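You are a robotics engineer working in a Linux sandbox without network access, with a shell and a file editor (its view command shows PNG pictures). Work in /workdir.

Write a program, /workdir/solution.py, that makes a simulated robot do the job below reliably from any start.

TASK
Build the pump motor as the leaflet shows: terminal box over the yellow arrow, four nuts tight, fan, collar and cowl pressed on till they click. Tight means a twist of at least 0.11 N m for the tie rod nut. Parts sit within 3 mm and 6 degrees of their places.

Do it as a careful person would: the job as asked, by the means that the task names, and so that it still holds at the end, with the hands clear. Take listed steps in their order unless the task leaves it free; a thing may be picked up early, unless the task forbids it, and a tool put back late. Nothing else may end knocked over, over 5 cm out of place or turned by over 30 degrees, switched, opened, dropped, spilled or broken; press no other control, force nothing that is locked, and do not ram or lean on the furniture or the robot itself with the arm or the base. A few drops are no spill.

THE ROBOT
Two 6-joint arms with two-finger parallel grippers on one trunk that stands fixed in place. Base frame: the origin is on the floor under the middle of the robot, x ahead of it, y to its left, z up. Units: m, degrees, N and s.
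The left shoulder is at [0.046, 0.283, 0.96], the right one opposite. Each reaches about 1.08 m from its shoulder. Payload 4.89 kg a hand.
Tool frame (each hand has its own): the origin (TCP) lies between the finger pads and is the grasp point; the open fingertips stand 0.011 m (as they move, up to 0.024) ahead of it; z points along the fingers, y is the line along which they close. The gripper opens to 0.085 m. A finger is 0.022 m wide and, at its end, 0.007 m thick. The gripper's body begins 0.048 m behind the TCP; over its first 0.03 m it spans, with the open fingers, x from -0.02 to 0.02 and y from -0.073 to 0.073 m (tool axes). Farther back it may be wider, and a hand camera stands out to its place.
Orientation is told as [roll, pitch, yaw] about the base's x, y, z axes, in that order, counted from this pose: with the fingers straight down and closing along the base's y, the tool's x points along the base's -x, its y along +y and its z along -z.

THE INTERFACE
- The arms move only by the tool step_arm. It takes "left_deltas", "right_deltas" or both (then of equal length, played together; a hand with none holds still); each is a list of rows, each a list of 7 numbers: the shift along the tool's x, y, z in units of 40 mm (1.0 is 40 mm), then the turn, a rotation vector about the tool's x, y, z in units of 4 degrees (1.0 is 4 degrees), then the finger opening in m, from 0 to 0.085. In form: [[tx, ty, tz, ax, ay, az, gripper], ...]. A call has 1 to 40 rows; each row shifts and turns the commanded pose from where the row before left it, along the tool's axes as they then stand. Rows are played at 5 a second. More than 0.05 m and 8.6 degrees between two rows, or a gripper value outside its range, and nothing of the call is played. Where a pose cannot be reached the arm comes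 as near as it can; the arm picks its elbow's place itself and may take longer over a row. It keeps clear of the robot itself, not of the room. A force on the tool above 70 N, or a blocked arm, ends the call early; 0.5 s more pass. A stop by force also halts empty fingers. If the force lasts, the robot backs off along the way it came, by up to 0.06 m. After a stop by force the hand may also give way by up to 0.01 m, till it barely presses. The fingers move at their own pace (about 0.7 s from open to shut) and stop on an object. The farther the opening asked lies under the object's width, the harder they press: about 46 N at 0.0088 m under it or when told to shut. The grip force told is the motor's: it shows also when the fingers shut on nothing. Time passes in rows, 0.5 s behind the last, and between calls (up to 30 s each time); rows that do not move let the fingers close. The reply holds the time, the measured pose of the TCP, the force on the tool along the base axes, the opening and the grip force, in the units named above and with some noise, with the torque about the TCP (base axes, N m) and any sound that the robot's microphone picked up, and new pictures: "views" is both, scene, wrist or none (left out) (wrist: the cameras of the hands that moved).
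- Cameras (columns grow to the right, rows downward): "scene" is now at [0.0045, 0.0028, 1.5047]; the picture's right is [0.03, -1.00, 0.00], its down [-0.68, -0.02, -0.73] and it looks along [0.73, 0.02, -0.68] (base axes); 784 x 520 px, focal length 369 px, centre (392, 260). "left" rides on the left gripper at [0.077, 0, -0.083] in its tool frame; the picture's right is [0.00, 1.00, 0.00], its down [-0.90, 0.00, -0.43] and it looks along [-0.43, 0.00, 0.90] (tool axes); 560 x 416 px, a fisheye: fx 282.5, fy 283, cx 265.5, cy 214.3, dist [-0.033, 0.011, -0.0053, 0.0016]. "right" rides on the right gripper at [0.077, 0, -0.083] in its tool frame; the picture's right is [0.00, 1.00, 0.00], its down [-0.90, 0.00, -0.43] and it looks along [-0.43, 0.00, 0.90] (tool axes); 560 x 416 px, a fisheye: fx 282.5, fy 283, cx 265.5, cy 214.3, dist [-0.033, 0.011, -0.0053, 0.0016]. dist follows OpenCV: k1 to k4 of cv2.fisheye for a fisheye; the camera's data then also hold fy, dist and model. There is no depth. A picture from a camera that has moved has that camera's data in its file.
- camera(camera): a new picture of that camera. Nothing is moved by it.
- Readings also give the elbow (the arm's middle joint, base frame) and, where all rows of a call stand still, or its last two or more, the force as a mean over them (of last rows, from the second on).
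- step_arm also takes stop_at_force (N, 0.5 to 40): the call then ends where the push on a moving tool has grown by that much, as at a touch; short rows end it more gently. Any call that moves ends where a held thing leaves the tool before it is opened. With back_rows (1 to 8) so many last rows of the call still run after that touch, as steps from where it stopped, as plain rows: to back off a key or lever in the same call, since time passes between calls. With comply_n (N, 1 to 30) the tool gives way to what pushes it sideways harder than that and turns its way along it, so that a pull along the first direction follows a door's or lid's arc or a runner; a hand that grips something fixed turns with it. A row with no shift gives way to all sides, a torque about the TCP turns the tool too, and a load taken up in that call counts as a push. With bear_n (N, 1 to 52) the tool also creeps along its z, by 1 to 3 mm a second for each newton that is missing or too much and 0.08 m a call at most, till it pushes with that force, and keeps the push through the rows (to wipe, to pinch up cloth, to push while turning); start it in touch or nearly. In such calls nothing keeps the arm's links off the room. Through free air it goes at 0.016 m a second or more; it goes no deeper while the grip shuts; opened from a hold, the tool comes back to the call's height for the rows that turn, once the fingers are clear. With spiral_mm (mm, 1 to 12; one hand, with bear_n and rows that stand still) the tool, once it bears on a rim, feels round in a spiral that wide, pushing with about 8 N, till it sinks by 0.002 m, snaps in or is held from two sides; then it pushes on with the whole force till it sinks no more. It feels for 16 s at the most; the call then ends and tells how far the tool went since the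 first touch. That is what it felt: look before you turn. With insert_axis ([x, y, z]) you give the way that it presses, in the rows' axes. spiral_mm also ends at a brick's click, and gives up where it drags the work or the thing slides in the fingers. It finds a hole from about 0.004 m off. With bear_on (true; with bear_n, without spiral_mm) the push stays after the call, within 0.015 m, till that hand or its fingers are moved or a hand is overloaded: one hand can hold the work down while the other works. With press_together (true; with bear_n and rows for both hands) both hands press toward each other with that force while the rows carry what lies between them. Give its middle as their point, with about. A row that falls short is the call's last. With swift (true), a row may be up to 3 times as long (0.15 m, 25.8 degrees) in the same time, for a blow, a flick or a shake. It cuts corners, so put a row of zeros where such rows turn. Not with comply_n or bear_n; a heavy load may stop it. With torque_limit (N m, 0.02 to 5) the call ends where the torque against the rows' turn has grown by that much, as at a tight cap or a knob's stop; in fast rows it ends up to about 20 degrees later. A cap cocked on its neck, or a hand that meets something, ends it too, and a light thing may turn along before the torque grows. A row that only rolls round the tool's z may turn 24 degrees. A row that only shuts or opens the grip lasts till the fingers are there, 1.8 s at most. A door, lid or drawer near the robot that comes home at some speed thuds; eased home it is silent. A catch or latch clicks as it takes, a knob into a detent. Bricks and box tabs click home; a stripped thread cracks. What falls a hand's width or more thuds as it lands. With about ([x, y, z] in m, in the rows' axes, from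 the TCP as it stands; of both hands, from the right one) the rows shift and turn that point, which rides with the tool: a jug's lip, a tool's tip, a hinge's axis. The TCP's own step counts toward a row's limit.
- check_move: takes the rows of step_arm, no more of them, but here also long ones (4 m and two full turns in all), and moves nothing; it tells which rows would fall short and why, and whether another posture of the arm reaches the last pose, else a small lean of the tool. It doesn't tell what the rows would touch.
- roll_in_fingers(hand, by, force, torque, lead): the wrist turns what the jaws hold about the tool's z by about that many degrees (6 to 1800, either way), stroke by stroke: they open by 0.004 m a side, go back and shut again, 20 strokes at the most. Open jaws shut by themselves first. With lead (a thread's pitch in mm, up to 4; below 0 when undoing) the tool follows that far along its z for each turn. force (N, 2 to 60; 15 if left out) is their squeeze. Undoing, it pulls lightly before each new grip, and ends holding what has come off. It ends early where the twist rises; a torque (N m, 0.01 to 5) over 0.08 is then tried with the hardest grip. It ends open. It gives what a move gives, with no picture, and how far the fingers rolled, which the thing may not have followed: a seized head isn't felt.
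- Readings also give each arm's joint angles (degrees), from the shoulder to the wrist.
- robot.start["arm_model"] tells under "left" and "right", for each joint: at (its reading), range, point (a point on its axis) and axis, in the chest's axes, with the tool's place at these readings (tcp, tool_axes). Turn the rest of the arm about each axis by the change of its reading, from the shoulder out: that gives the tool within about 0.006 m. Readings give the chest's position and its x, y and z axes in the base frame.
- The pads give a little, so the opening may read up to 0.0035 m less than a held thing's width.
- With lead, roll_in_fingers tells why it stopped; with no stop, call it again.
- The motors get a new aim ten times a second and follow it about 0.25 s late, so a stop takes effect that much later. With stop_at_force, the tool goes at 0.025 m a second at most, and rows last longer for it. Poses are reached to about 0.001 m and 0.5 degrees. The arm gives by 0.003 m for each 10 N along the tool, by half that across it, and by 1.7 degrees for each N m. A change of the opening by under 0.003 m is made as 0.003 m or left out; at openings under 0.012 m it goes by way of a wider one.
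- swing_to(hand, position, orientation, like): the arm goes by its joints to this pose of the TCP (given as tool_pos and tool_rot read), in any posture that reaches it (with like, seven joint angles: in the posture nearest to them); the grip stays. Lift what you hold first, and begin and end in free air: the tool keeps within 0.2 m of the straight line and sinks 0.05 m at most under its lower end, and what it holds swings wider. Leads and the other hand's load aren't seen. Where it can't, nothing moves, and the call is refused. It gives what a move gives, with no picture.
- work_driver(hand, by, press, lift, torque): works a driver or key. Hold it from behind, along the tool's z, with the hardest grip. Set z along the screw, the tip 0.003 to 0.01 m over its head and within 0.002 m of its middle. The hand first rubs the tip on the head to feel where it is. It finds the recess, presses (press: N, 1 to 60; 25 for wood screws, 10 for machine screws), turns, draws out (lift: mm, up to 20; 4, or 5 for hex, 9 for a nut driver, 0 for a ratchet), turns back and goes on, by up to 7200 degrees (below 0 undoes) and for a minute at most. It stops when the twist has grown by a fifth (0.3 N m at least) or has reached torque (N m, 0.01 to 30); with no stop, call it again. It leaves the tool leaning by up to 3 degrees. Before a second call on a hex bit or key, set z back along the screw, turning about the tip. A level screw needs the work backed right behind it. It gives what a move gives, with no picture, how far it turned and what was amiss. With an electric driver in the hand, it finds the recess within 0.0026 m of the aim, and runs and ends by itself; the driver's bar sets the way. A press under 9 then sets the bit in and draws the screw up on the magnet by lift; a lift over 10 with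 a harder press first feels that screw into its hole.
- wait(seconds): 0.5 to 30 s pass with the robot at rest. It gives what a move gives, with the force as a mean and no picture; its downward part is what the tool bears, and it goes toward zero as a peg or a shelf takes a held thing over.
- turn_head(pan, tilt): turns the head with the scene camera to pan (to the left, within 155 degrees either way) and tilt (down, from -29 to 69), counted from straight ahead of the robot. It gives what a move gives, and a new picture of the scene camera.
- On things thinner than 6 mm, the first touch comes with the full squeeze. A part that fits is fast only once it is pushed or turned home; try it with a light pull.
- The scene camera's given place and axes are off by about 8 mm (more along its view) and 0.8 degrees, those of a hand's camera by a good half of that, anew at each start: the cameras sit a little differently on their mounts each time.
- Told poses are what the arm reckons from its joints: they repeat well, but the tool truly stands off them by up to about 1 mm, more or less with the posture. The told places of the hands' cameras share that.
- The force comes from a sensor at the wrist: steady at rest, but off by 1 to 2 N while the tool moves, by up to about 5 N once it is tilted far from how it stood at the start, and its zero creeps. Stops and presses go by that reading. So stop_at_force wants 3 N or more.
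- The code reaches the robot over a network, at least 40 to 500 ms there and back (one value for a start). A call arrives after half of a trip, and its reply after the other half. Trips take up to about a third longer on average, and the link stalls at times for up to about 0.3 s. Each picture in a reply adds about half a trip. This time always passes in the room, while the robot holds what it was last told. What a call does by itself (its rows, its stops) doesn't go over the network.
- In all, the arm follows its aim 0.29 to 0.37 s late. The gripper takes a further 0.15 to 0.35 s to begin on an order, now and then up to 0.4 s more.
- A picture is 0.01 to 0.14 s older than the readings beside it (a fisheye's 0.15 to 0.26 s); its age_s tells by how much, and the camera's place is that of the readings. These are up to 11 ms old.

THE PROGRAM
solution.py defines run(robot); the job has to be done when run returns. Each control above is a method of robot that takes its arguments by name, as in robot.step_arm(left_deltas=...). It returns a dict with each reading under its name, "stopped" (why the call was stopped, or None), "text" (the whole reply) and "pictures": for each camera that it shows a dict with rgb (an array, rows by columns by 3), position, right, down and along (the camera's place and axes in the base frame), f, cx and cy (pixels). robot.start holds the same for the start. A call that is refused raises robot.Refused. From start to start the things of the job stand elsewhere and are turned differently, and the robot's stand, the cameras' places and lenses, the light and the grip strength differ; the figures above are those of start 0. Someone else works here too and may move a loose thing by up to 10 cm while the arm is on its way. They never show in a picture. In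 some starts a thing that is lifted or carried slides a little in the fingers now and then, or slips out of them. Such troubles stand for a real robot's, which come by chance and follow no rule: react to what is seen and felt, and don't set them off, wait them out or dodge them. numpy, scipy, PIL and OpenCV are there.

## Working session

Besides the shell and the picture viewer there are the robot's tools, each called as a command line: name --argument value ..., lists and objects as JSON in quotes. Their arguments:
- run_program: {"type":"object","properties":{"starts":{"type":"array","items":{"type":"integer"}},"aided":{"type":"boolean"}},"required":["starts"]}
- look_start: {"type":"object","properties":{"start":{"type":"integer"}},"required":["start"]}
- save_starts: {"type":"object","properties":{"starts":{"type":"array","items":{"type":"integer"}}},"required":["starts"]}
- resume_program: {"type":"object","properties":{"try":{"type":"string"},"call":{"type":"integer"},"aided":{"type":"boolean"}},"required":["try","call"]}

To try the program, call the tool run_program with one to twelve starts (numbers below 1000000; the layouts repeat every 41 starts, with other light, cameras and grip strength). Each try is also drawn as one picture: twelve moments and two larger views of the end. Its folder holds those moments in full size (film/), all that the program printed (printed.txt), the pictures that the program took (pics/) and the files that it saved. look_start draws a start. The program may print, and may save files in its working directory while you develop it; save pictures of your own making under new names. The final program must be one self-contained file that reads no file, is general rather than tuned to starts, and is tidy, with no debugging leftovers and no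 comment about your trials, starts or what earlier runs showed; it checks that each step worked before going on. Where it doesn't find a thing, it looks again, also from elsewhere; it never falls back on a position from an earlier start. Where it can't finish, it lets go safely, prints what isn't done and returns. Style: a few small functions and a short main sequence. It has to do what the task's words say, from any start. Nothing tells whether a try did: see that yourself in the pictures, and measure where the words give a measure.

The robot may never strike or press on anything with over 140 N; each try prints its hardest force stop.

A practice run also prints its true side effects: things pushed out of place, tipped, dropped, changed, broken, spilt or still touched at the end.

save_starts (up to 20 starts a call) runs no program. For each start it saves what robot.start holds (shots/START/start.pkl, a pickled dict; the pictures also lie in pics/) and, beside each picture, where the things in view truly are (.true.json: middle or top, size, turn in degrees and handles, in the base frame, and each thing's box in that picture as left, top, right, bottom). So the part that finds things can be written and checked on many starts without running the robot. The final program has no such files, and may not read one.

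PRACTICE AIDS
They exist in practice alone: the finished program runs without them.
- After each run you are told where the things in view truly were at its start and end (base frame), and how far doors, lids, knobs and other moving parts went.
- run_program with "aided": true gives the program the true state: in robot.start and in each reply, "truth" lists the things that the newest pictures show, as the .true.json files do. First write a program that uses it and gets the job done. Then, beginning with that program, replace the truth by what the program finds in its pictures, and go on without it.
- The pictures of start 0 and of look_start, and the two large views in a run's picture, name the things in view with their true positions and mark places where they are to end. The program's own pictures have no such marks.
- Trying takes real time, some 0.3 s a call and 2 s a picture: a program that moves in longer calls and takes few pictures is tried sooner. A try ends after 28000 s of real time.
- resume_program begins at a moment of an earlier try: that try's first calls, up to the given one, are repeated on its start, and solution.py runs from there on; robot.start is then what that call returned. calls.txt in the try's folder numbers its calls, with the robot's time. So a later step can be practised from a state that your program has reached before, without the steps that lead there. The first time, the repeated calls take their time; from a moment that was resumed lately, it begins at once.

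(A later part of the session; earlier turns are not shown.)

View /workdir/dev/v.png

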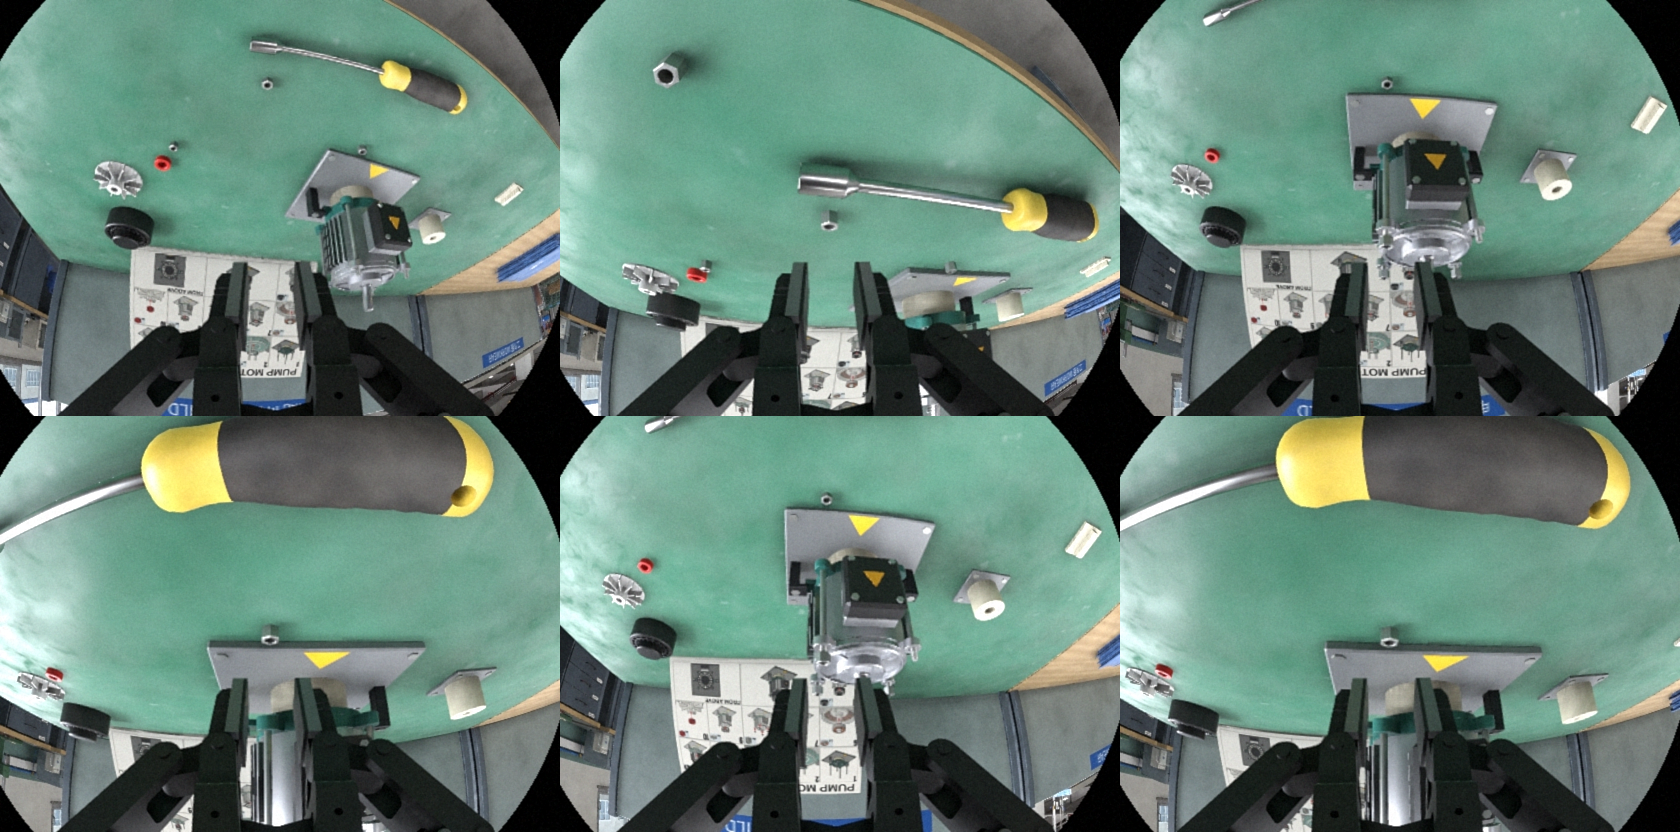

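```bash
cd /workdir; cat dev/build.sh; wc -l dev/part*.py dev/wrap.py; cat dev/part1.py
```

```text
cd /workdir; cat dev/part1.py dev/part2.py dev/part3.py dev/wrap.py > solution.py; python -c "import solution"
  247 dev/part1.py
  276 dev/part2.py
  476 dev/part3.py
   72 dev/wrap.py
 1071 total
"""Builds the pump motor on its jig. Lengths are in mm, angles in degrees, forces in N."""
from dataclasses import dataclass, field, replace
from itertools import product

import cv2
import numpy as np
from scipy import ndimage, optimize
from scipy.spatial.transform import Rotation

UP = np.array([0., 0., 1.])
BENCH = 740  # rough height of the bench top; each hand measures it anew on the jig


class Failure(Exception):
    """A step could not be done."""


class Slip(Failure):
    """A part left the fingers."""


# ---------------------------------------------------------------- shapes of the parts

def turn(yaw):
    return Rotation.from_euler('z', yaw, degrees=True).as_matrix()


def tip(lean):
    return Rotation.from_rotvec([*lean, 0], degrees=True).as_matrix()


def wrap(angle, period=360):
    return (angle + period / 2) % period - period / 2


def circle(radius, height, centre=(0, 0), count=60):
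    """Edge samples (point, tangent) on a level circle."""
    turns = turn(np.arange(count) * 360 / count)
    return np.stack([turns[..., 0] * radius + (*centre, height), turns[..., 1]], 1)


def outline(corners, count=8):
    """Edge samples (point, tangent) along a chain of straight edges."""
    corners = np.array(corners, float)
    return np.array([(a + (b - a) * t, (b - a) / np.linalg.norm(b - a))
                     for a, b in zip(corners, corners[1:]) for t in np.linspace(0.12, 0.88, count)])


@dataclass(eq=False)
class Kind:
    """A part's shape, counted from the middle of its foot."""
    name: str
    rings: list  # (radius, height) of the circles that show from above
    shade: list  # (radius, height) of a dark band and of a lighter one
    solids: list  # (x, y, half length, half width, rounding, height) of the room it takes
    marks: list = field(default_factory=list)  # edges that show how it is turned
    period: float = 360  # turn after which the marks repeat
    count: int = 1
    stands: tuple = (0,)  # heights above the bench at which it may lie
    tone: callable = np.mean  # of a colour, by which the bands are told apart

    def __post_init__(self):
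        self.circles = np.vstack([circle(*ring) for ring in self.rings])
        self.edges = np.vstack([self.circles, *self.marks])
        self.top = UP * max(height for _, height in self.rings)


@dataclass(eq=False)
class Part:
    kind: Kind
    foot: np.ndarray
    yaw: float = 0.
    lean: tuple = (0, 0)  # about the base's x and y

    def placed(self, edges):
        """These edge samples of its shape, in the base frame."""
        return edges @ (tip(self.lean) @ turn(self.yaw)).T + (self.foot, np.zeros(3))


RODS = [np.array([38.9 * x, 38.9 * y, 0]) for x, y in ((1, 1), (-1, -1), (1, -1), (-1, 1))]
JIG = Kind('jig', [(18.4, 51), (23.2, 51), (35.8, 55), (39.2, 55)], [(4, 35), (37.5, 55)],
           [(0, 0, 80, 80, 0, 7), (0, 0, 0, 0, 45, 51), (0, 0, 9, 76, 0, 50), *[(*rod[:2], 0, 0, 4, 146) for rod in RODS]],
           [outline([(80, 80, 7), (-80, 80, 7), (-80, -80, 7), (80, -80, 7), (80, 80, 7)], 12),
            outline([(-52, 0, 7), (-78.5, 16, 7), (-78.5, -16, 7), (-52, 0, 7)], 20)])
WASHER = Kind('wave washer', [(16.9, 2), (13, 2)], [(15, 2), (10, 2)], [(0, 0, 0, 0, 17, 2)],
              [outline([(30, 24, -10), (-30, 24, -10), (-30, -24, -10), (30, -24, -10), (30, 24, -10)])], 180, stands=(14, 0))
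BEARING = Kind('bearing', [(17.5, 11), (14.3, 11), (10.5, 11), (7.3, 11)], [(4, 11), (12.4, 11)],
               [(0, 0, 0, 0, 17.5, 11)], count=2)
ROTOR = Kind('rotor', [(5.8, 160), (23.4, 98)], [(45, 0), (18, 98)],
             [(0, 0, 0, 0, 26, 100), (0, 0, 0, 0, 8, 160)], stands=(5,))
STATOR = Kind('stator housing', [(44.8, 76), (39.5, 76), (26.8, 68)], [(12, 69), (42, 76)],
              [(0, 0, 0, 0, 52, 76), (-60, 0, 17, 25, 0, 66)],
              [outline([(-46, 25, 65), (-76.5, 25, 65), (-76.5, -25, 65), (-46, -25, 65)], 16),
               outline([(-60.5, 25, 65), (-60.5, -25, 65)], 16)])
SHIELD = Kind('rear end shield', [(22.4, 19), (7.2, 19), (45, 9), (41.8, 13)], [(3, 19), (15, 19)],
              [(0, 0, 0, 0, 60, 19)], [circle(r, 12, rod[:2], 16) for rod in RODS for r in (3.4, 7)], 90)
NUT = Kind('nut', [(2.9, 9), (5.2, 9)], [(1, 9), (4.1, 9)], [(0, 0, 0, 0, 6, 9)],
           [outline([turn(a) @ (5.77, 0, 9) for a in range(0, 361, 60)])], 60, count=4)
TOPPLED_NUT = Kind('nut', [(5.7, 5)], [(12, 0), (2, 8)], [(0, 0, 0, 0, 7, 10)],
                   [outline([(4.5, y, z), (-4.5, y, z), (-4.5, -y, z), (4.5, -y, z), (4.5, y, z)])
                    for y, z in ((5.77, 5), (2.9, 10))], 90, count=4, tone=lambda rgb: rgb[0] / rgb[1])
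FAN = Kind('fan', [(12.1, 22), (5.9, 22), (39.2, 2)], [(3, 22), (9, 22)], [(0, 0, 0, 0, 39, 12), (0, 0, 0, 0, 12, 22)])
COLLAR = Kind('collar', [(11, 8), (6, 8)], [(3, 8), (8.5, 8)], [(0, 0, 0, 0, 11, 8)])
COWL = Kind('cowl', [(26.1, 50), (45.6, 36)], [(15, 50), (75, 0)], [(0, 0, 0, 0, 46, 36), (0, 0, 0, 0, 26, 50)])
STANDS = {ROTOR: replace(ROTOR, solids=[(0, 0, 0, 0, 25, 55), (0, 0, 32, 32, 0, 0)]),
          WASHER: replace(WASHER, solids=[(0, 0, 30, 24, 0, -10), (20, 0, 8, 6, 0, 0), (-20, 0, 8, 6, 0, 0)])}
LARGEST_FIRST = (SHIELD, STATOR, COWL, FAN, ROTOR, BEARING, WASHER, COLLAR, NUT, TOPPLED_NUT)

# An open finger's outline along the tool's axes, and the hand camera's told place along its own.
FINGER = np.vstack([outline([(10.7, 49.5, 0), (10.7, 49.5, 9)]), outline([(-10.8, 42.8, 6), (-10.8, 42.8, -14)]),
                    outline([(8.6, 49.5, 10.8), (8.6, 42.8, 10.8), (-8.5, 42.8, 10.8)])])
EYE = np.array([0, -33.7, -108.1])


# ---------------------------------------------------------------- seeing

def sample(image, pixels):
    rows = pixels.reshape(-1, *pixels.shape[-2:]).astype(np.float32)
    values = cv2.remap(image, rows, None, cv2.INTER_LINEAR, borderMode=cv2.BORDER_REPLICATE)
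    return values.reshape(*pixels.shape[:-1], -1)


class View:
    """A hand camera's picture. The mount (shift, turn) corrects the camera's told place."""

    def __init__(self, picture, pose, opening, mount):
        self.picture, self.pose, self.opening = picture, pose, opening
        self.image = cv2.GaussianBlur(np.sqrt(picture['rgb'].astype(np.float32)), None, 0.6)
        self.slopes = np.dstack([cv2.Scharr(self.image, -1, *way) / 32 for way in ((1, 0), (0, 1))])
        self.grain = np.median((self.slopes[:250, 100:-100] ** 2).sum(-1))
        self.set_mount(mount)

    def set_mount(self, mount):
        axes = Rotation.from_matrix(np.array([self.picture[key] for key in ('right', 'down', 'along')]).T)
        self.eye = self.pose.at + axes.apply(EYE + mount[:3])
        self.axes = (axes * Rotation.from_rotvec(mount[3:], degrees=True)).as_matrix()
        return self

    def project(self, points):
        lens, local = self.picture, (points - self.eye) @ self.axes
        off = np.hypot(local[..., 0], local[..., 1]) + 1e-9
        angle = np.arctan2(off, local[..., 2])
        scale = angle * np.polyval([*lens['dist'][::-1], 1], angle ** 2) / off
        return local[..., :2] * scale[..., None] * (lens['f'], lens['fy']) + (lens['cx'], lens['cy'])

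    def shows(self, pixels):
        """Which pixels lie inside the lens's circle and clear of the fingers."""
        u, v = pixels[..., 0] - self.picture['cx'], pixels[..., 1] - self.picture['cy']
        return (np.hypot(u, v) < 260) & (pixels[..., 1] > 2) & (v < np.where(np.abs(u) < self.opening, 140, 32))

    def edge_slopes(self, edges):
        """The picture's slope across and along each edge sample, and whether it is in sight."""
        pixels = self.project(edges[:, 0])
        way = self.project(edges[:, 0] + 0.1 * edges[:, 1]) - pixels
        way /= np.linalg.norm(way, axis=-1, keepdims=True) + 1e-12
        du, dv = np.split(sample(self.slopes, pixels), 2, -1)
        across = np.linalg.norm(du * way[:, 1:] - dv * way[:, :1], axis=-1)
        along = np.linalg.norm(du * way[:, :1] + dv * way[:, 1:], axis=-1)
        return across, along, self.shows(pixels)

    def colour(self, points):
        return np.median(sample(self.image, self.project(points)), 0)


def sharpness(views, part, edges):
    """How strongly the pictures show these edges of the part; it peaks where they lie exactly."""
    edges = part.placed(edges)
    slopes = (view.edge_slopes(edges) for view in views)
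    return sum(np.mean(np.sqrt(np.maximum(across - along, 0)) * seen) for across, along, seen in slopes)


def likeness(view, part):
    """Up to 1 where the picture shows the part's circles there, whatever the light."""
    across, along, seen = view.edge_slopes(part.placed(part.kind.circles))
    fits = (across ** 2 - along ** 2) / (across ** 2 + along ** 2 + 6 * view.grain)
    return fits[seen].mean() if seen.mean() > 0.5 else 0.


def recognised(view, part):
    dark, light = (part.kind.tone(view.colour(part.placed(circle(*band))[:, 0])) for band in part.kind.shade)
    return light > 1.1 * dark and likeness(view, part) > 0.6


def climb(score, start, step):
    """The nearest top of a score."""
    corners = np.vstack([np.zeros(len(start)), np.eye(len(start))])
    best = optimize.minimize(lambda x: -score(start + x * step), corners[0], method='Nelder-Mead',
                             options={'initial_simplex': corners, 'xatol': 0.05, 'fatol': 1})
    return start + best.x * step


def fit_lean(views, part):
    """The place and lean of a part that may lie askew. A lean too slight to tell counts as none."""
    def leaning(x):
        return Part(kind, x[:3] - tip(x[3:]) @ kind.top, 0, x[3:])

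    def score(x):
        return sharpness(views, leaning(x), kind.circles)

    kind, top = part.kind, part.foot + tip(part.lean) @ part.kind.top
    if max(kind.rings)[0] < 10:
        return part
    leans = [part.lean, *(turn(np.arange(0, 360, 60))[:, :2, 0] * 9)]
    x = max((climb(score, np.r_[top, lean], np.array([0.8, 0.8, 1.5, 3, 3])) for lean in leans), key=score)
    x[3:] *= np.hypot(*x[3:]) > max(2.5, 80 / max(kind.rings)[0])
    return leaning(x)


def fit(views, part):
    """The part's exact place and turn, from a guess that is good to about a millimetre."""
    def score(edges, foot, yaw=0):
        return sharpness(views, replace(part, foot=foot, yaw=yaw), edges)

    kind = part.kind
    foot = climb(lambda at: score(kind.circles, at), part.foot, 0.6)
    if not kind.marks:
        return replace(part, foot=foot)
    yaw = max(np.arange(0, kind.period, 1.5), key=lambda yaw: score(np.vstack(kind.marks), foot, yaw))
    pose = climb(lambda x: score(kind.edges, x[:3], x[3]), np.r_[foot, yaw], 0.4)
    return replace(part, foot=pose[:3], yaw=wrap(pose[3], kind.period))


def ring_votes(view, ring, grid):
    """For each foot on a 1 mm grid, how well the edges round it run along the ring."""
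    radius, height = ring
    pixels = view.project(grid + UP * height)
    seen = view.shows(pixels)
    flat = cv2.GaussianBlur(sample(view.image, pixels), None, 0.7)
    slope = (cv2.Scharr(flat, -1, 0, 1) + 1j * cv2.Scharr(flat, -1, 1, 0)) / 32
    ways = (slope ** 2).sum(-1) * seen / ((np.abs(slope) ** 2).sum(-1) + 6 * view.grain)
    span = np.arange(-int(radius) - 2, int(radius) + 3)
    spokes = span[:, None] + 1j * span
    band = np.maximum(0, 1 - np.abs(np.abs(spokes) - radius))
    kernel = band / band.sum() * np.exp(2j * np.angle(spokes))
    votes = sum(cv2.filter2D(side(ways).astype(np.float32), -1, side(kernel)) for side in (np.real, np.imag))
    return votes, seen / np.linalg.norm(grid - view.eye, axis=-1) ** 4 + 1e-15


def scan(views, kind, middle, reach, number):
    """The likeliest feet of such a part in a level square, the best first, with their votes."""
    span = np.arange(-reach - 50, reach + 51.)
    grid = middle + np.stack(np.meshgrid(span, span, [0], indexing='ij'), -1)[:, :, 0]
    votes, weights = np.array([ring_votes(view, ring, grid) for view in views for ring in kind.rings]).swapaxes(0, 1)
    total = np.average(votes, 0, weights)[50:-50, 50:-50]
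    peaks = total == ndimage.maximum_filter(total, 11)
    order = np.argsort(-total[peaks])[:number]
    return list(zip(grid[50:-50, 50:-50][peaks][order], total[peaks][order]))
```

```bash
cd /workdir; cat dev/part2.py
```

```text
# ---------------------------------------------------------------- moving

@dataclass
class Pose:
    """Place and axes of a hand's grasp point."""
    at: np.ndarray
    axes: np.ndarray

    def __add__(self, shift):
        return Pose(self.at + shift, self.axes)

    def back(self, distance):
        return self + -distance * self.axes[:, 2]

    def at_height(self, height):
        return self + UP * (height - self.at[2])

    def way_to(self, goal):
        """The shift and the turn, along the tool's axes, that lead to the goal."""
        spin = Rotation.from_matrix(self.axes.T @ goal.axes).as_rotvec(degrees=True)
        return np.array([(goal.at - self.at) @ self.axes, spin])

    def after(self, way):
        return Pose(self.at + self.axes @ way[0], self.axes @ Rotation.from_rotvec(way[1], degrees=True).as_matrix())


def pointing(yaw, tilt, spin=0):
    """Tool axes with the fingers leaning forward by tilt, toward the heading yaw."""
    return Rotation.from_euler('zyz', [spin, -tilt, yaw], degrees=True).as_matrix() @ np.diag([-1., 1., -1.])


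def finger_reach(opening):
    """How far the fingertips stand ahead of the grasp point."""
    return np.sqrt(57 ** 2 - (opening / 2 - 6) ** 2) - 33


class Arm:
    """One arm: the pose it was last told to take (aim), its readings, and what its camera has found."""

    def __init__(self, robot, side):
        self.robot, self.side = robot, side
        self.sign = 1 if side == 'left' else -1
        self.shoulder = 1000 * np.add(robot.start['chest position'], robot.start['arm_model'][side]['point'][0])
        self.mount, self.opening, self.clicked = np.zeros(6), 85, False
        self.jig, self.parts, self.hold = None, [], None
        self.read(robot.start)
        self.aim = self.pose

    def read(self, reply):
        readings = {key[len(self.side) + 1:]: value for key, value in reply.items() if key.startswith(self.side)}
        axes = Rotation.from_euler('xyz', readings['tool_rot'], degrees=True).as_matrix() @ pointing(0, 0)
        self.pose = Pose(1000 * np.array(readings['tool_pos']), axes)
        self.width = 1000 * readings['gripper_width']
        self.force, self.torque = np.array(readings.get('mean force', readings['ft_force'])), readings['torque']
        self.clicked |= 'snap' in str(reply.get('heard'))
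        self.stopped = reply['stopped']

    def row(self, way):
        return [*(way / [[40], [4]]).ravel().tolist(), self.opening / 1000]

    def rows(self, *poses):
        """Rows that carry the aim through these poses, rounded as the robot rounds them."""
        rows = []
        for pose in poses:
            shift, spin = self.aim.way_to(pose)
            way = np.array([shift.round(1), spin.round(2)])
            self.aim = self.aim.after(way)
            rows.append(self.row(way))
        return rows

    def line(self, goal, step=45, eased=False):
        start, way = self.aim, self.aim.way_to(goal)
        count = int(max(np.linalg.norm(way, axis=1) / (step, 8)) * (1.6 if eased else 1)) + 1
        shares = np.arange(1, count + 1) / count
        return self.rows(*[start.after(way * share) for share in (np.sin(shares * np.pi / 2) ** 2 if eased else shares)])

    def pause(self):
        return self.rows(self.aim)

    def play(self, rows, **options):
        """Plays the rows and tells whether they ran to their end."""
        for first in range(0, len(rows), 40):
            self.read(self.robot.step_arm(**{self.side + '_deltas': rows[first:first + 40]}, **options))
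            if self.stopped:
                self.aim = self.pose
                break
        if self.hold and self.width < min(self.hold.width, self.hold.step.width) - 1.3:
            name, self.hold = self.hold.step.kind.name, None
            raise Slip(f'the {name} slipped out')
        return not self.stopped

    def glide(self, rows, **options):
        """Plays rows that end in free air, where the readings show what the aim is off by."""
        if not self.play(rows, **options):
            return False
        miss = self.aim.way_to(self.pose)
        self.aim = self.aim.after(miss * (1 if np.linalg.norm(miss[0]) > 2 else 0.4))
        return True

    def move(self, goal, step=45):
        while not self.glide(self.line(goal, step, eased=bool(self.hold)) + self.pause()):
            if 'left the tool' not in self.stopped:
                raise Failure(f'the {self.side} arm is blocked')

    def feel(self, goal, step=5):
        """Moves slowly, stops at a touch, and tells whether the way was free."""
        return self.glide(self.line(goal, step), stop_at_force=6)

    def jaws(self, opening):
        self.opening = min(opening, 85)
        self.play(self.pause())

    def look(self):
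        self.play(self.pause())
        return View(self.robot.camera(camera=self.side)['pictures'][self.side], self.pose, self.width, self.mount)

    def heading(self, point):
        return np.degrees(np.arctan2(*(point - self.shoulder)[1::-1]))

    def reaches(self, pose):
        """Whether the arm gets there from above, with a little to spare."""
        pose = pose + turn(self.heading(pose.at))[:, 0] * 6
        above = pose.at_height(self.cruise_height())
        rows = [self.row(self.aim.way_to(above)), self.row(above.way_to(pose))]
        return not any('fall short' in key for key in self.robot.check_move(**{self.side + '_deltas': rows}))

    def cruise_height(self):
        """Height of the grasp point at which the hand and its load clear everything."""
        return BENCH + 192 + max(28, self.hold.hang if self.hold else 0)

    def rise(self):
        if self.aim.at[2] < self.cruise_height() - 1:
            self.move(self.aim.at_height(self.cruise_height()), 25)

    def cruise(self, pose):
        """Goes up, and across to above the pose."""
        self.rise()
        self.move(pose.at_height(max(pose.at[2], self.cruise_height())))

    def approach(self, pose, opening):
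        """Brings the open fingers to a pose on the jig, from above where it lies far aside."""
        if np.linalg.norm((self.aim.at - pose.at)[:2]) > 25:
            self.cruise(pose)
        self.jaws(opening)
        self.feel(pose)

    def park(self):
        self.cruise(Pose(np.array([520, 330 * self.sign, BENCH + 300.]), pointing(0, 0)))


# ---------------------------------------------------------------- finding

def room(points, parts):
    """The least distance from these points to the parts, below zero inside one."""
    least = np.inf
    for part in parts:
        local = (points - part.foot) @ turn(part.yaw)
        for x, y, length, width, rounding, height in part.kind.solids:
            out = np.abs(local[:, :2] - (x, y)) - (length, width)
            aside = np.linalg.norm(np.maximum(out, 0), axis=1) + np.minimum(out.max(1), 0) - rounding
            least = min(least, np.maximum(aside, local[:, 2] - height).min())
    return least


def tour(arm, round_number):
    """Pictures of this arm's half of the bench, from other places in each round."""
    shift = turn(100 * round_number)[:, 0] * 50 * min(round_number, 1)
    axes = pointing(20 * (round_number % 2) * -arm.sign, 12)
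    arm.rise()
    arm.jaws(85)
    views = []
    for x, y in ((690, 330), (880, 330), (880, 120), (690, 120)):
        arm.cruise(Pose(np.array([x, y * arm.sign, BENCH + 250]) + shift, axes))
        views.append(arm.look())
    return views


def sight_jig(view, foot, reach):
    """The jig as one picture shows it."""
    ray = foot + JIG.top - view.eye
    ray /= np.linalg.norm(ray)
    hits = [scan([view], JIG, foot + depth * ray, reach, 1)[0] for depth in (-8, 0, 8)]
    foot, _ = max(hits, key=lambda hit: hit[1])
    ways = np.array([*view.axes.T[:2], 4 * ray])
    shift = climb(lambda x: sharpness([view], Part(JIG, foot + x @ ways), JIG.circles), np.zeros(3), 0.5) @ ways
    return Part(JIG, foot + shift)


def sight_finger(view, side):
    """Where the middle of an open finger is, and where the picture shows it."""
    edges = FINGER * (1, side, 1) @ view.pose.axes.T + (view.pose.at, np.zeros(3))
    ways, middle = view.axes.T[:2], edges[:, 0].mean(0)

    def score(x):
        across, along, _ = view.edge_slopes(edges + (x @ ways, np.zeros(3)))
        return np.sqrt(np.maximum(across - along, 0)).sum()

    return middle, middle + climb(score, max(np.mgrid[-4:4:17j, -4:4:17j].reshape(2, -1).T, key=score), 0.3) @ ways


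def solve_mount(views, mount, foot, fingers):
    """The camera's mount and the jig's place on which all these pictures agree."""
    jigs = [(view, sight_jig(view.set_mount(mount), foot, 25)) for view in views]
    sights = [(view, None, jig.foot + JIG.top) for view, jig in jigs if likeness(view, jig) > 0.55]
    if len(sights) < 5:
        raise Failure('the jig is not seen well enough')
    sights += [(view, *sight_finger(view, side)) for view in views for side in fingers]
    sights = [(view, known, (shown - view.eye) @ view.axes) for view, known, shown in sights]

    def misses(x):
        errors = [x[:3] / 5, x[3:6] / 0.35]
        for view, known, shown in sights:
            point = (x[6:] + JIG.top if known is None else known) - view.set_mount(x[:6]).eye
            miss, ray = point @ view.axes - shown, shown / np.linalg.norm(shown)
            errors.append((miss - 0.9 * ray * (miss @ ray)) / 0.3)
        return np.concatenate(errors)

    x = optimize.least_squares(misses, np.r_[mount, foot], loss='soft_l1').x
    return x[:6], x[6:]


def find_jig(arm):
    """Finds the jig and sets the hand's camera true on it. Gives the pictures of the bench."""
    for round_number in range(3):
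        views = tour(arm, round_number)
        jigs = [(view, sight_jig(view, np.array([830, 0, BENCH]), 180)) for view in views[2:]]
        view, jig = max(jigs, key=lambda sight: likeness(*sight))
        if likeness(view, jig) > 0.65:
            break
    else:
        raise Failure('the jig was not found')
    close, foot = [], jig.foot
    for yaw, tilt, ahead, aside in ((-55, 20, 0, 0), (-20, 25, 90, 50), (-20, 35, 0, 0), (0, 15, 20, -70),
                                    (30, 30, 100, 0), (55, 20, 0, 40)):
        axes = pointing(arm.heading(foot) + yaw * arm.sign, tilt)
        height = arm.cruise_height() - foot[2] - JIG.top[2] + ahead * axes[2, 0]
        arm.cruise(Pose(foot + JIG.top - axes @ (ahead, aside, height / -axes[2, 2]), axes))
        close.append(arm.look())
    for fingers in ((), (1, -1)):
        arm.mount, foot = solve_mount(views[2:] + close, arm.mount, foot, fingers)
    arm.jig = Part(JIG, foot, fit([view.set_mount(arm.mount) for view in close], Part(JIG, foot)).yaw)
    return [view.set_mount(arm.mount) for view in views]


def survey(job, arm, views):
    """Notes the loose parts in these pictures that the arm has still to fit."""
    wanted = [step.kind for step in job.todo if step.side == arm.side]
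    wanted += [TOPPLED_NUT] * wanted.count(NUT)
    arm.parts = []
    for kind in (kind for kind in LARGEST_FIRST if kind in wanted):
        middles, found = [np.array([830, 200 * arm.sign, arm.jig.foot[2] + stand]) for stand in kind.stands], []
        for foot, _ in (hit for middle in middles for hit in scan(views, kind, middle, 320, 2 * kind.count + 3)):
            part = fit(views, Part(kind, foot))
            apart = room(np.array([part.foot + kind.top - 3 * UP]), job.fixed + arm.parts + found) > 0
            if apart and abs(part.foot[2] - foot[2]) < 10 and any(recognised(view, part) for view in views):
                found.append(part)
        found.sort(key=lambda part: -max(likeness(view, part) for view in views))
        arm.parts += found[:wanted.count(kind)]
    note('survey ' + ' '.join('%s(%d %d %d %d)' % (p.kind.name[:3], *p.foot.round(), p.yaw) for p in arm.parts), arm)


def find_fallen(arm, seat):
    """The part as it lies on the jig near its seat, or None."""
    arm.rise()
    views = []
    for yaw, ahead in ((-40, 0), (0, 30), (40, 0)):
        axes = pointing(arm.heading(seat.foot) + yaw, 20)
        arm.cruise(Pose(seat.foot + axes @ (-ahead, 0, (seat.foot[2] - arm.cruise_height() - 20) / -axes[2, 2]), axes))
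        views.append(arm.look())
    hits = [scan(views, seat.kind, seat.foot + UP * height, 20, 1)[0] for height in range(-3, 45, 3)]
    part = fit(views, fit_lean(views, Part(seat.kind, max(hits, key=lambda hit: hit[1])[0])))
    note('fallen %s y%.1f lean %s like %s ' % ((part.foot - seat.foot).round(1), part.yaw, np.round(part.lean, 1), [round(float(likeness(v, part)), 2) for v in views]), arm)
    possible = part.foot[2] > seat.foot[2] - 5 and np.hypot(*part.lean) < 25
    return part if possible and np.median([likeness(view, part) for view in views]) > 0.42 else None
```

```bash
cd /workdir; cat dev/part3.py
```

```text
# ---------------------------------------------------------------- gripping

LAST_LOOK = 45  # how far short of a grip the hand stops to measure the part
SHIFTS = sorted(np.mgrid[-90:91:30, -90:91:30, :1].reshape(3, -1).T, key=np.linalg.norm)


@dataclass(eq=False)
class Step:
    """How a part is gripped and where it goes."""
    kind: Kind
    side: str
    width: float  # between the pads
    tips: float  # height of the pads' lowest corner above the part's foot
    tilts: tuple  # leans of the fingers, the best first
    seat: np.ndarray  # place of the part's foot on the jig
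    slack: float  # how far above that it may stop and still be on its way in
    force: float = 0  # with which it is pushed before it is let go
    finish: callable = None  # then brings it home, and tells whether it is
    squeeze: float = 0  # opening asked for while it is held
    offset: tuple = (0, 0)  # of the grip from its axis, ahead and to the left


@dataclass
class Hold:
    """A grip: the part as it lay, and the hand's pose, heading, tilt and opening on it."""
    step: Step
    part: Part
    pose: Pose
    yaw: float
    tilt: float
    width: float = 0

    @property
    def hang(self):
        return self.pose.at[2] - self.part.foot[2]

    def pose_at(self, foot, yaw):
        """The pose, with the hand at this heading, that puts the part's foot there, upright."""
        turned = turn(yaw - self.yaw) @ tip(self.part.lean).T
        return Pose(foot + turned @ (self.pose.at - self.part.foot), turned @ self.pose.axes)


def grip_pose(step, part, yaw, tilt):
    if step is HOOK:  # one finger inside the stator's rim and one on its terminal box
        axes, tips = pointing(yaw, tilt, 90), turn(yaw) @ (-56.3, 0, step.tips - 6.5)
    else:
        axes, behind = pointing(yaw, tilt), np.interp(tilt, (0, 10, 25, 33), (11, 5, 3, 1.5))
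        tips = turn(yaw) @ (step.offset[0] - behind, step.offset[1], step.tips) - 11 * axes[:, 0]
    return Pose(part.foot + tip(part.lean) @ tips, tip(part.lean) @ axes).back(finger_reach(step.width))


def hand_points(pose, opening):
    """Points all over the hand: fingers, linkage, body and camera."""
    half, end = opening / 2, finger_reach(opening)
    boxes = [(-11, 11, half, half + 7, end - 12, end), (-11, 11, half, half + 14, -22, end - 12),
             (-15, 15, half, half + 28, -45, -22), (-19, 19, 0, max(62, half + 28), -95, -45),
             (-53, 53, 0, 20, -200, -88), (-38, 38, 0, 42, -200, -88), (38, 98, 0, 22, -115, -83)]
    points = np.vstack([np.mgrid[x0:x1:6j, y0:y1:6j, z0:z1:6j].reshape(3, -1).T for x0, x1, y0, y1, z0, z1 in boxes])
    return np.vstack([points, points * (1, -1, 1)]) @ pose.axes.T + pose.at


def grip_headings(arm, step, part):
    heading = arm.heading(part.foot)
    if step is HOOK or part.kind in (NUT, TOPPLED_NUT):
        return [yaw for yaw in part.yaw + part.kind.period * np.arange(-3, 4) if abs(yaw - heading) < 100]
    if part.kind is STATOR:  # beside the terminal box, half way to where it is to be turned
        return (heading + part.yaw) / 2 + np.arange(-15, 16, 15)
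    return heading + np.arange(-90, 91, 15)


def plan_grip(arm, step, parts, obstacles, tried=()):
    """The grip on one of these parts that leaves the hand the most room, or None."""
    plans = []
    for part in (part for part in parts if part.kind is step.kind):
        others = [other for other in obstacles if other is not part]
        for rank, tilt in enumerate(step.tilts):
            for yaw in grip_headings(arm, step, part):
                pose = grip_pose(step, part, yaw, tilt)
                clear = min(room(hand_points(pose.back(back), step.width + 12), others) for back in (0, LAST_LOOK))
                misses = sum(np.linalg.norm(part.foot - old.part.foot) < 15 and abs(yaw - old.yaw) < 25
                             for old in tried if old and old.tilt == tilt)
                merit = min(clear, 15) - abs(yaw - arm.heading(part.foot)) / 20 - 5 * rank - 8 * misses
                if clear > -2:
                    plans.append((merit, Hold(step, part, pose, yaw, tilt)))
    return next((plan for _, plan in sorted(plans, key=lambda plan: -plan[0]) if arm.reaches(plan.pose)), None)


def inspect(arm, part, pose):
    """Measures a part from above and again close up. None where it is no longer there."""
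    views = []
    arm.cruise(pose)
    while len(views) < 2:
        if views and not arm.feel(pose):
            return None
        views.append(arm.look())
        if not any(part.lean):
            part = replace(part, foot=scan(views[-1:], part.kind, part.foot, 8, 1)[0][0])
        if likeness(views[-1], part) < 0.35:
            return None
    part = fit(views, fit_lean(views, part))
    note('seen %s lean %s %s' % (part.foot.round(1), np.round(part.lean), [round(float(likeness(v, part)), 2) for v in views]), arm, when=any(part.lean) or min(likeness(v, part) for v in views) < 0.7)
    if np.mean([likeness(view, part) for view in views]) < 0.45:
        return None
    too_low = min((arm.jig.foot[2] + stand - part.foot[2] for stand in part.kind.stands), key=abs)
    if abs(too_low) < 4 and not any(part.lean):  # the bench's height tells the depth as well as the pictures do
        ray = part.foot + part.kind.top - views[-1].eye
        part.foot += ray / ray[2] * too_low / 2
    return part


def release(arm, step):
    arm.hold = None
    arm.jaws(step.width + 8)
    arm.move(arm.aim.back(12), 6)


def take(arm, plan):
    """Measures the planned part close up, grips it, and tells whether it is in the fingers."""
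    step = plan.step
    arm.rise()
    arm.jaws(step.width + 12)
    part = inspect(arm, plan.part, plan.pose.back(LAST_LOOK))
    if part is None:
        return False
    yaw = min(grip_headings(arm, step, part), key=lambda yaw: abs(yaw - plan.yaw))
    pose = grip_pose(step, part, yaw, plan.tilt)
    arm.move(pose.back(LAST_LOOK - 10))
    arm.feel(pose, 4)
    note('touch %.1f' % (arm.pose.at[2] - pose.at[2]), arm, when=bool(arm.stopped))
    if arm.pose.at[2] > pose.at[2] + 2.5:
        return False
    arm.jaws(step.squeeze)
    if abs(arm.width - step.width) > 1.5:
        release(arm, step)
        return False
    part.foot += pose.axes[:, 1] * pose.way_to(arm.pose)[0, 1]  # the fingers draw it to their middle
    arm.hold = Hold(step, part, arm.pose, yaw, plan.tilt, arm.width)
    arm.parts.remove(plan.part)
    note('gripped tilt %d' % plan.tilt, arm)
    return True


def shift_stator(job, arm):
    """Drags the stator by its rim to the nearest place at which it can be hooked, its box toward the arm."""
    plan = plan_grip(arm, RIM, arm.parts, job.fixed + arm.parts)
    if not plan or not take(arm, plan):
        return
    hold, others = arm.hold, job.fixed + arm.parts
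    base = np.vstack([circle(radius, 3) for radius in (20, 40, 58)])
    for foot in hold.part.foot + SHIFTS:
        goal = Part(STATOR, foot + UP * (arm.jig.foot[2] - foot[2]), arm.heading(foot))
        pose = hold.pose_at(goal.foot, hold.yaw + goal.yaw - hold.part.yaw)
        if room(goal.placed(base)[:, 0], others) > 0 and arm.reaches(pose) and plan_grip(arm, HOOK, [goal], others):
            arm.move(pose, 8)
            break
    release(arm, RIM)


def upend_nut(job, arm):
    """Takes a nut that lies on its side, and sets it down on its face with the hand laid low."""
    tried = []
    while len(tried) < 2 and not arm.hold:  # only the width in the jaws tells along from across
        tried.append(plan_grip(arm, UPEND, arm.parts, job.fixed + arm.parts, tried))
        if not tried[-1]:
            return
        take(arm, tried[-1])
    if not arm.hold:
        return
    hold, others = arm.hold, job.fixed + arm.parts
    laid = replace(hold, part=replace(hold.part, lean=turn(hold.yaw)[:2, 1] * -65))
    for foot, swerve in product(hold.part.foot + UP * 2 + SHIFTS, (-120, 120)):
        pose = laid.pose_at(foot, arm.heading(foot) + swerve)
        if room(np.array([foot]), others) > 35 and room(hand_points(pose, 20), others) > 10 and arm.reaches(pose):
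            set_down(arm, pose)
            return
    set_down(arm, hold.pose)


def carry(arm, goal):
    """Brings the held part to above the goal."""
    arm.move(arm.aim + UP * 20, 10)
    if arm.hold.step.kind is not ROTOR:
        arm.cruise(goal)
        return
    height = arm.jig.foot[2] + 67 + arm.hold.hang  # too long to lift over the tie rods, it passes between two of them
    gates = [arm.jig.foot + turn(arm.jig.yaw + angle)[:, 0] * 125 for angle in (0, 90, 180, 270)]
    gate = min(gates, key=lambda gate: np.linalg.norm(gate - arm.hold.part.foot))
    arm.move(arm.aim.at_height(height), 15)
    if np.linalg.norm((goal.at - arm.aim.at)[:2]) > 50:
        arm.move(Pose(gate, goal.axes).at_height(height), 20)
    if not arm.feel(goal.at_height(height)):
        raise Failure('the rotor does not pass between the tie rods')


def set_down(arm, pose):
    step = arm.hold.step
    carry(arm, pose)
    arm.feel(pose, 3)
    note('set down', arm, pose)
    release(arm, step)


# ---------------------------------------------------------------- fitting

SEARCH = [np.zeros(3)] + [turn(angle + 30 * (size > 2))[:, 0] * size
                          for size in (1.1, 2.2) for angle in (0, 180, 60, 240, 120, 300)]
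KEYED = (STATOR, SHIELD)  # the terminal box goes over the arrow, the ears over the tie rods


def placing_heading(arm, foot):
    hold, heading = arm.hold, arm.heading(foot)
    if hold.step.kind in KEYED:
        return heading + wrap(hold.yaw - hold.part.yaw + arm.jig.yaw - heading, hold.step.kind.period)
    return arm.jig.yaw if arm.side == 'left' else heading


def insert(arm, foot):
    """Lowers the held part toward its seat, feeling round for the way in where it catches."""
    yaw = placing_heading(arm, foot)
    goal = arm.hold.pose_at(foot, yaw)
    carry(arm, goal)
    for offset in SEARCH:
        spot = goal + turn(yaw) @ offset
        arm.move(spot.at_height(arm.aim.at[2]))
        if arm.aim.at[2] < goal.at[2] + 14 or arm.feel(spot + UP * 10, 4):
            arm.feel(spot, 1.5)
        note('lowered', arm, goal)
        if arm.pose.at[2] < goal.at[2] + arm.hold.step.slack:
            return True
        arm.move(arm.pose + UP * 4)
    return False


def push(arm, force):
    """Presses straight down till this force is reached or something clicks, and eases off."""
    start, rest = arm.aim, arm.force[2]
    for _ in range(20):
        if arm.force[2] - rest > force or arm.clicked:
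            break
        arm.play(arm.line(arm.aim + UP * -3) + arm.pause())
    note('pushed %s' % arm.clicked, arm, start)
    arm.move(start.at_height(arm.pose.at[2] + 0.5), 8)


def press_top(arm, step, part):
    """Presses on the part with the fingertips, and tells by their height whether it is home."""
    tips = replace(step, width=24 if step.width > 40 else 14, tips=step.kind.top[2])
    goal = grip_pose(tips, part, *((arm.jig.yaw, 0) if arm.side == 'left' else (arm.heading(part.foot), 25)))
    arm.cruise(goal + UP * 20)
    arm.approach(goal + UP * 10, tips.width)
    arm.feel(goal + UP * -2, 2)
    push(arm, 40 if arm.side == 'left' else 55)
    note('pressed', arm, goal)
    return arm.pose.at[2] < goal.at[2] + 2


def click_on(arm, step, part):
    if not arm.clicked:
        press_top(arm, step, part)
    return arm.clicked


def look_in(arm, step, part):
    """Looks whether the washer lies on the floor of its pocket."""
    floor = part.foot - UP * 10.5
    for back in (35, 95):
        arm.approach(grip_pose(step, part, arm.jig.yaw, 0).back(back), step.width + 8)
        view = arm.look()
        seen = Part(WASHER, scan([view], WASHER, floor, 2, 1)[0][0])
        note('washer %s %.2f' % ((seen.foot - floor).round(1), likeness(view, seen)), arm)
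        if recognised(view, seen):
            return True
    return False


# ---------------------------------------------------------------- nuts

PITCH = 1


def nut_pose(nut, yaw):
    return grip_pose(replace(NUTS[0], tips=2), nut, yaw, NUTS[0].tilts[0])


def reach_nut(arm, nut):
    """Sets the open fingers round a nut on its tie rod. The nut's yaw is the hand's heading on it."""
    pose = nut_pose(nut, nut.yaw)
    arm.approach(pose.back(20), 18)
    arm.feel(pose)


def swing(arm, nut, yaw, pace, turning):
    """Rows that swing the fingers round a nut to this heading, following the thread where they turn it."""
    rows, count = [], int(np.ceil(abs(yaw - nut.yaw) / pace - 0.01))
    for step in np.diff(np.linspace(nut.yaw, yaw, count + 1)):
        nut.yaw += step
        nut.foot = nut.foot + UP * turning * PITCH * step / 360
        rows += arm.rows(nut_pose(nut, nut.yaw))
    return rows


def run_down(arm, step, nut):
    """Spins the nut down its thread, to just short of the shield."""
    heading = nut.yaw = arm.heading(nut.foot)
    nut.foot = nut.foot - UP * 0.5
    reach_nut(arm, nut)
    for stroke in range(17):
        arm.opening = 16
        rows = arm.pause() + swing(arm, nut, heading + 60, 24, False) + arm.pause()
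        arm.opening = 0
        rows += arm.pause() + swing(arm, nut, heading - 60, 20, True) + arm.pause()
        if not arm.play(rows, swift=True) or arm.width < step.width - 1.5:
            release(arm, step)
            raise Slip('a nut did not stay on its tie rod')
        nut.foot[:2] += 0.05 * arm.force[:2]  # the sideways push shows where the tie rod truly is
        note('stroke %s' % nut.foot.round(1), arm, nut=nut, when=stroke == 16)
    release(arm, step)
    return True


def twist(arm, nut):
    """The mean twist about the nut's axis."""
    readings = []
    for _ in range(4):
        arm.read(arm.robot.wait(seconds=0.5))
        readings.append(arm.torque[2] + np.cross(arm.pose.at - nut.foot, arm.force)[2] / 1000)
    return np.mean(readings)


def tighten(arm, nut):
    """Turns a nut till its corners begin to force the jaws apart, and measures the twist that it then bears."""
    heading = arm.heading(nut.foot)
    for _ in range(8):
        nut.yaw = heading + 30 + wrap(nut.yaw - heading - 30, 60)
        reach_nut(arm, nut)
        arm.jaws(0)
        narrowest = arm.width
        note('%.1f' % narrowest, arm, log=True)
        while nut.yaw > heading - 60 and abs(arm.width - narrowest) < 0.7:
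            arm.play(swing(arm, nut, nut.yaw - 6, 6, True))
            narrowest = np.clip(arm.width, NUTS[0].width - 0.5, narrowest)
            note('%d' % (10 * arm.width - 100), arm, log=True)
        nut.yaw += 9 * (abs(arm.width - narrowest) > 0.7)  # the nut lags behind jaws that it forces apart
        loaded = twist(arm, nut)
        note('F%s' % arm.force.round().tolist(), arm, log=True)
        arm.jaws(18)
        borne = loaded - twist(arm, nut)
        note('twist %.2f yaw %d' % (borne, nut.yaw), arm, nut=nut)
        arm.move(arm.aim.back(20))
        if borne > 0.13:
            return
    raise Failure('a nut does not get tight')


# ---------------------------------------------------------------- the job

HOOK = Step(STATOR, 'right', 40.8, 66, (18,), UP * 52, 3.5, 14, squeeze=20)
RIM = replace(HOOK, width=5.5, tips=68, tilts=(33, 45), squeeze=0, offset=(0, -42))
UPEND = Step(TOPPLED_NUT, 'right', 11, 1, (0,), None, 0, offset=(-7.5, 0))
CORE = [Step(WASHER, 'left', 34, -1, (0,), UP * 52.5, 4, 0, look_in, squeeze=32),
        Step(BEARING, 'left', 35, 3, (0,), UP * 44, 6.5, 14, press_top),
        Step(ROTOR, 'left', 12, 132, (0,), UP * 18, 6, 14),
        HOOK,
        Step(BEARING, 'left', 35, 1, (0, 15), UP * 126, 5, 14),
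        Step(SHIELD, 'left', 45.7, 9, (0, 10, 20), UP * 124, 7.5, 14, press_top)]
NUTS = [Step(NUT, 'right', 10, 1.5, (33,), rod + UP * 142, 1.3, 0, run_down) for rod in RODS]
TOP = [Step(FAN, 'right', 24, 12, (25,), UP * 146, 5, 42, click_on),
       Step(COLLAR, 'right', 22, 1.5, (25,), UP * 168.5, 4, 42, click_on),
       Step(COWL, 'right', 52, 35, (30, 38), UP * 133, 6, 42, click_on)]


class Job:
    """The two arms, the one at work, the steps still to do and what stands fixed on the bench."""

    def __init__(self, robot):
        self.arms = {side: Arm(robot, side) for side in ('left', 'right')}
        self.arm, self.todo, self.fixed = self.arms['right'], CORE + NUTS + TOP, []

    def use(self, side):
        """The arm of this side, with the other one out of its way."""
        if self.arm.side != side:
            self.arm.park()
            self.arm = self.arms[side]
        return self.arm


def look_round(job):
    for side in ('right', 'left'):
        arm = job.use(side)
        views = find_jig(arm)
        job.fixed = [arm.jig]
        note('jig %s %.1f' % (arm.jig.foot.round(1), arm.jig.yaw), arm)
        survey(job, arm, views)
        job.fixed += [replace(part, kind=STANDS[part.kind]) for part in arm.parts if part.kind in STANDS]


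def bring(job, arm, step, seat, tried):
    """Picks a part up, sets it on its way in and lets go. Tells whether that worked."""
    plan = plan_grip(arm, step, arm.parts, job.fixed + arm.parts, tried)
    tried.append(plan)
    if not plan or not take(arm, plan):
        note('miss %s' % (plan and (plan.part.foot.round(), round(plan.yaw), plan.tilt),), arm)
        if step.kind is NUT:
            upend_nut(job, arm)
        elif step is HOOK and not plan:
            shift_stator(job, arm)
        return False
    if not insert(arm, seat.foot):
        set_down(arm, arm.hold.pose)
        return False
    arm.hold = None
    if step.force:
        push(arm, step.force)
    release(arm, step)
    return True


def look_again(job, arm, step, seat, round_number):
    """Looks over the bench anew, and on the jig where the part is missing. Tells whether it fell into its place."""
    survey(job, arm, tour(arm, round_number))
    if sum(part.kind.name == step.kind.name for part in arm.parts) >= sum(todo.kind is step.kind for todo in job.todo):
        return False
    fallen = seat if step.kind is WASHER else find_fallen(arm, seat)  # the washer's own step looks for it there
    if not fallen:
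        return False
    off = fallen.foot - seat.foot
    turned = step.kind in KEYED and abs(wrap(fallen.yaw - seat.yaw, step.kind.period)) > 3
    if np.hypot(*off[:2]) < 2.5 and off[2] < step.slack and np.hypot(*fallen.lean) < 4 and not turned:
        return True
    arm.parts = [fallen] + [part for part in arm.parts if part.kind is not step.kind]
    return False


def mount(job, step):
    """Fits a part. One that is not where it was, gets away or does not go in is looked for and taken up anew."""
    arm, tried = job.use(step.side), []
    for attempt in range(8):
        seat, arm.clicked = Part(step.kind, arm.jig.foot + turn(arm.jig.yaw) @ step.seat, arm.jig.yaw), False
        try:
            placed = attempt and look_again(job, arm, step, seat, attempt - 1) or bring(job, arm, step, seat, tried)
            if placed and (not step.finish or step.finish(arm, step, seat)):
                job.fixed.append(seat)
                job.todo.remove(step)
                return seat
        except Slip as slip:
            print(f'Looking again: {slip}.')
            note('SLIP', arm)
    raise Failure(f'the {step.kind.name} could not be fitted')


def build(job):
    look_round(job)
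    for step in CORE:
        mount(job, step)
    nuts = [mount(job, step) for step in NUTS]
    for nut in nuts + nuts:  # crosswise, and all once more
        tighten(job.arm, nut)
    for step in TOP:
        mount(job, step)


def run(robot):
    job = Job(robot)
    try:
        build(job)
        print('Done: the motor is built.')
    except (Failure, robot.Refused) as trouble:
        print(f'Not done: {trouble}. Still to fit:', ', '.join(step.kind.name for step in job.todo))
    try:
        if job.arm.hold:
            set_down(job.arm, job.arm.hold.pose)
        job.arm.park()
    except (Failure, robot.Refused) as trouble:
        print(f'The hand could not be taken clear: {trouble}.')
```

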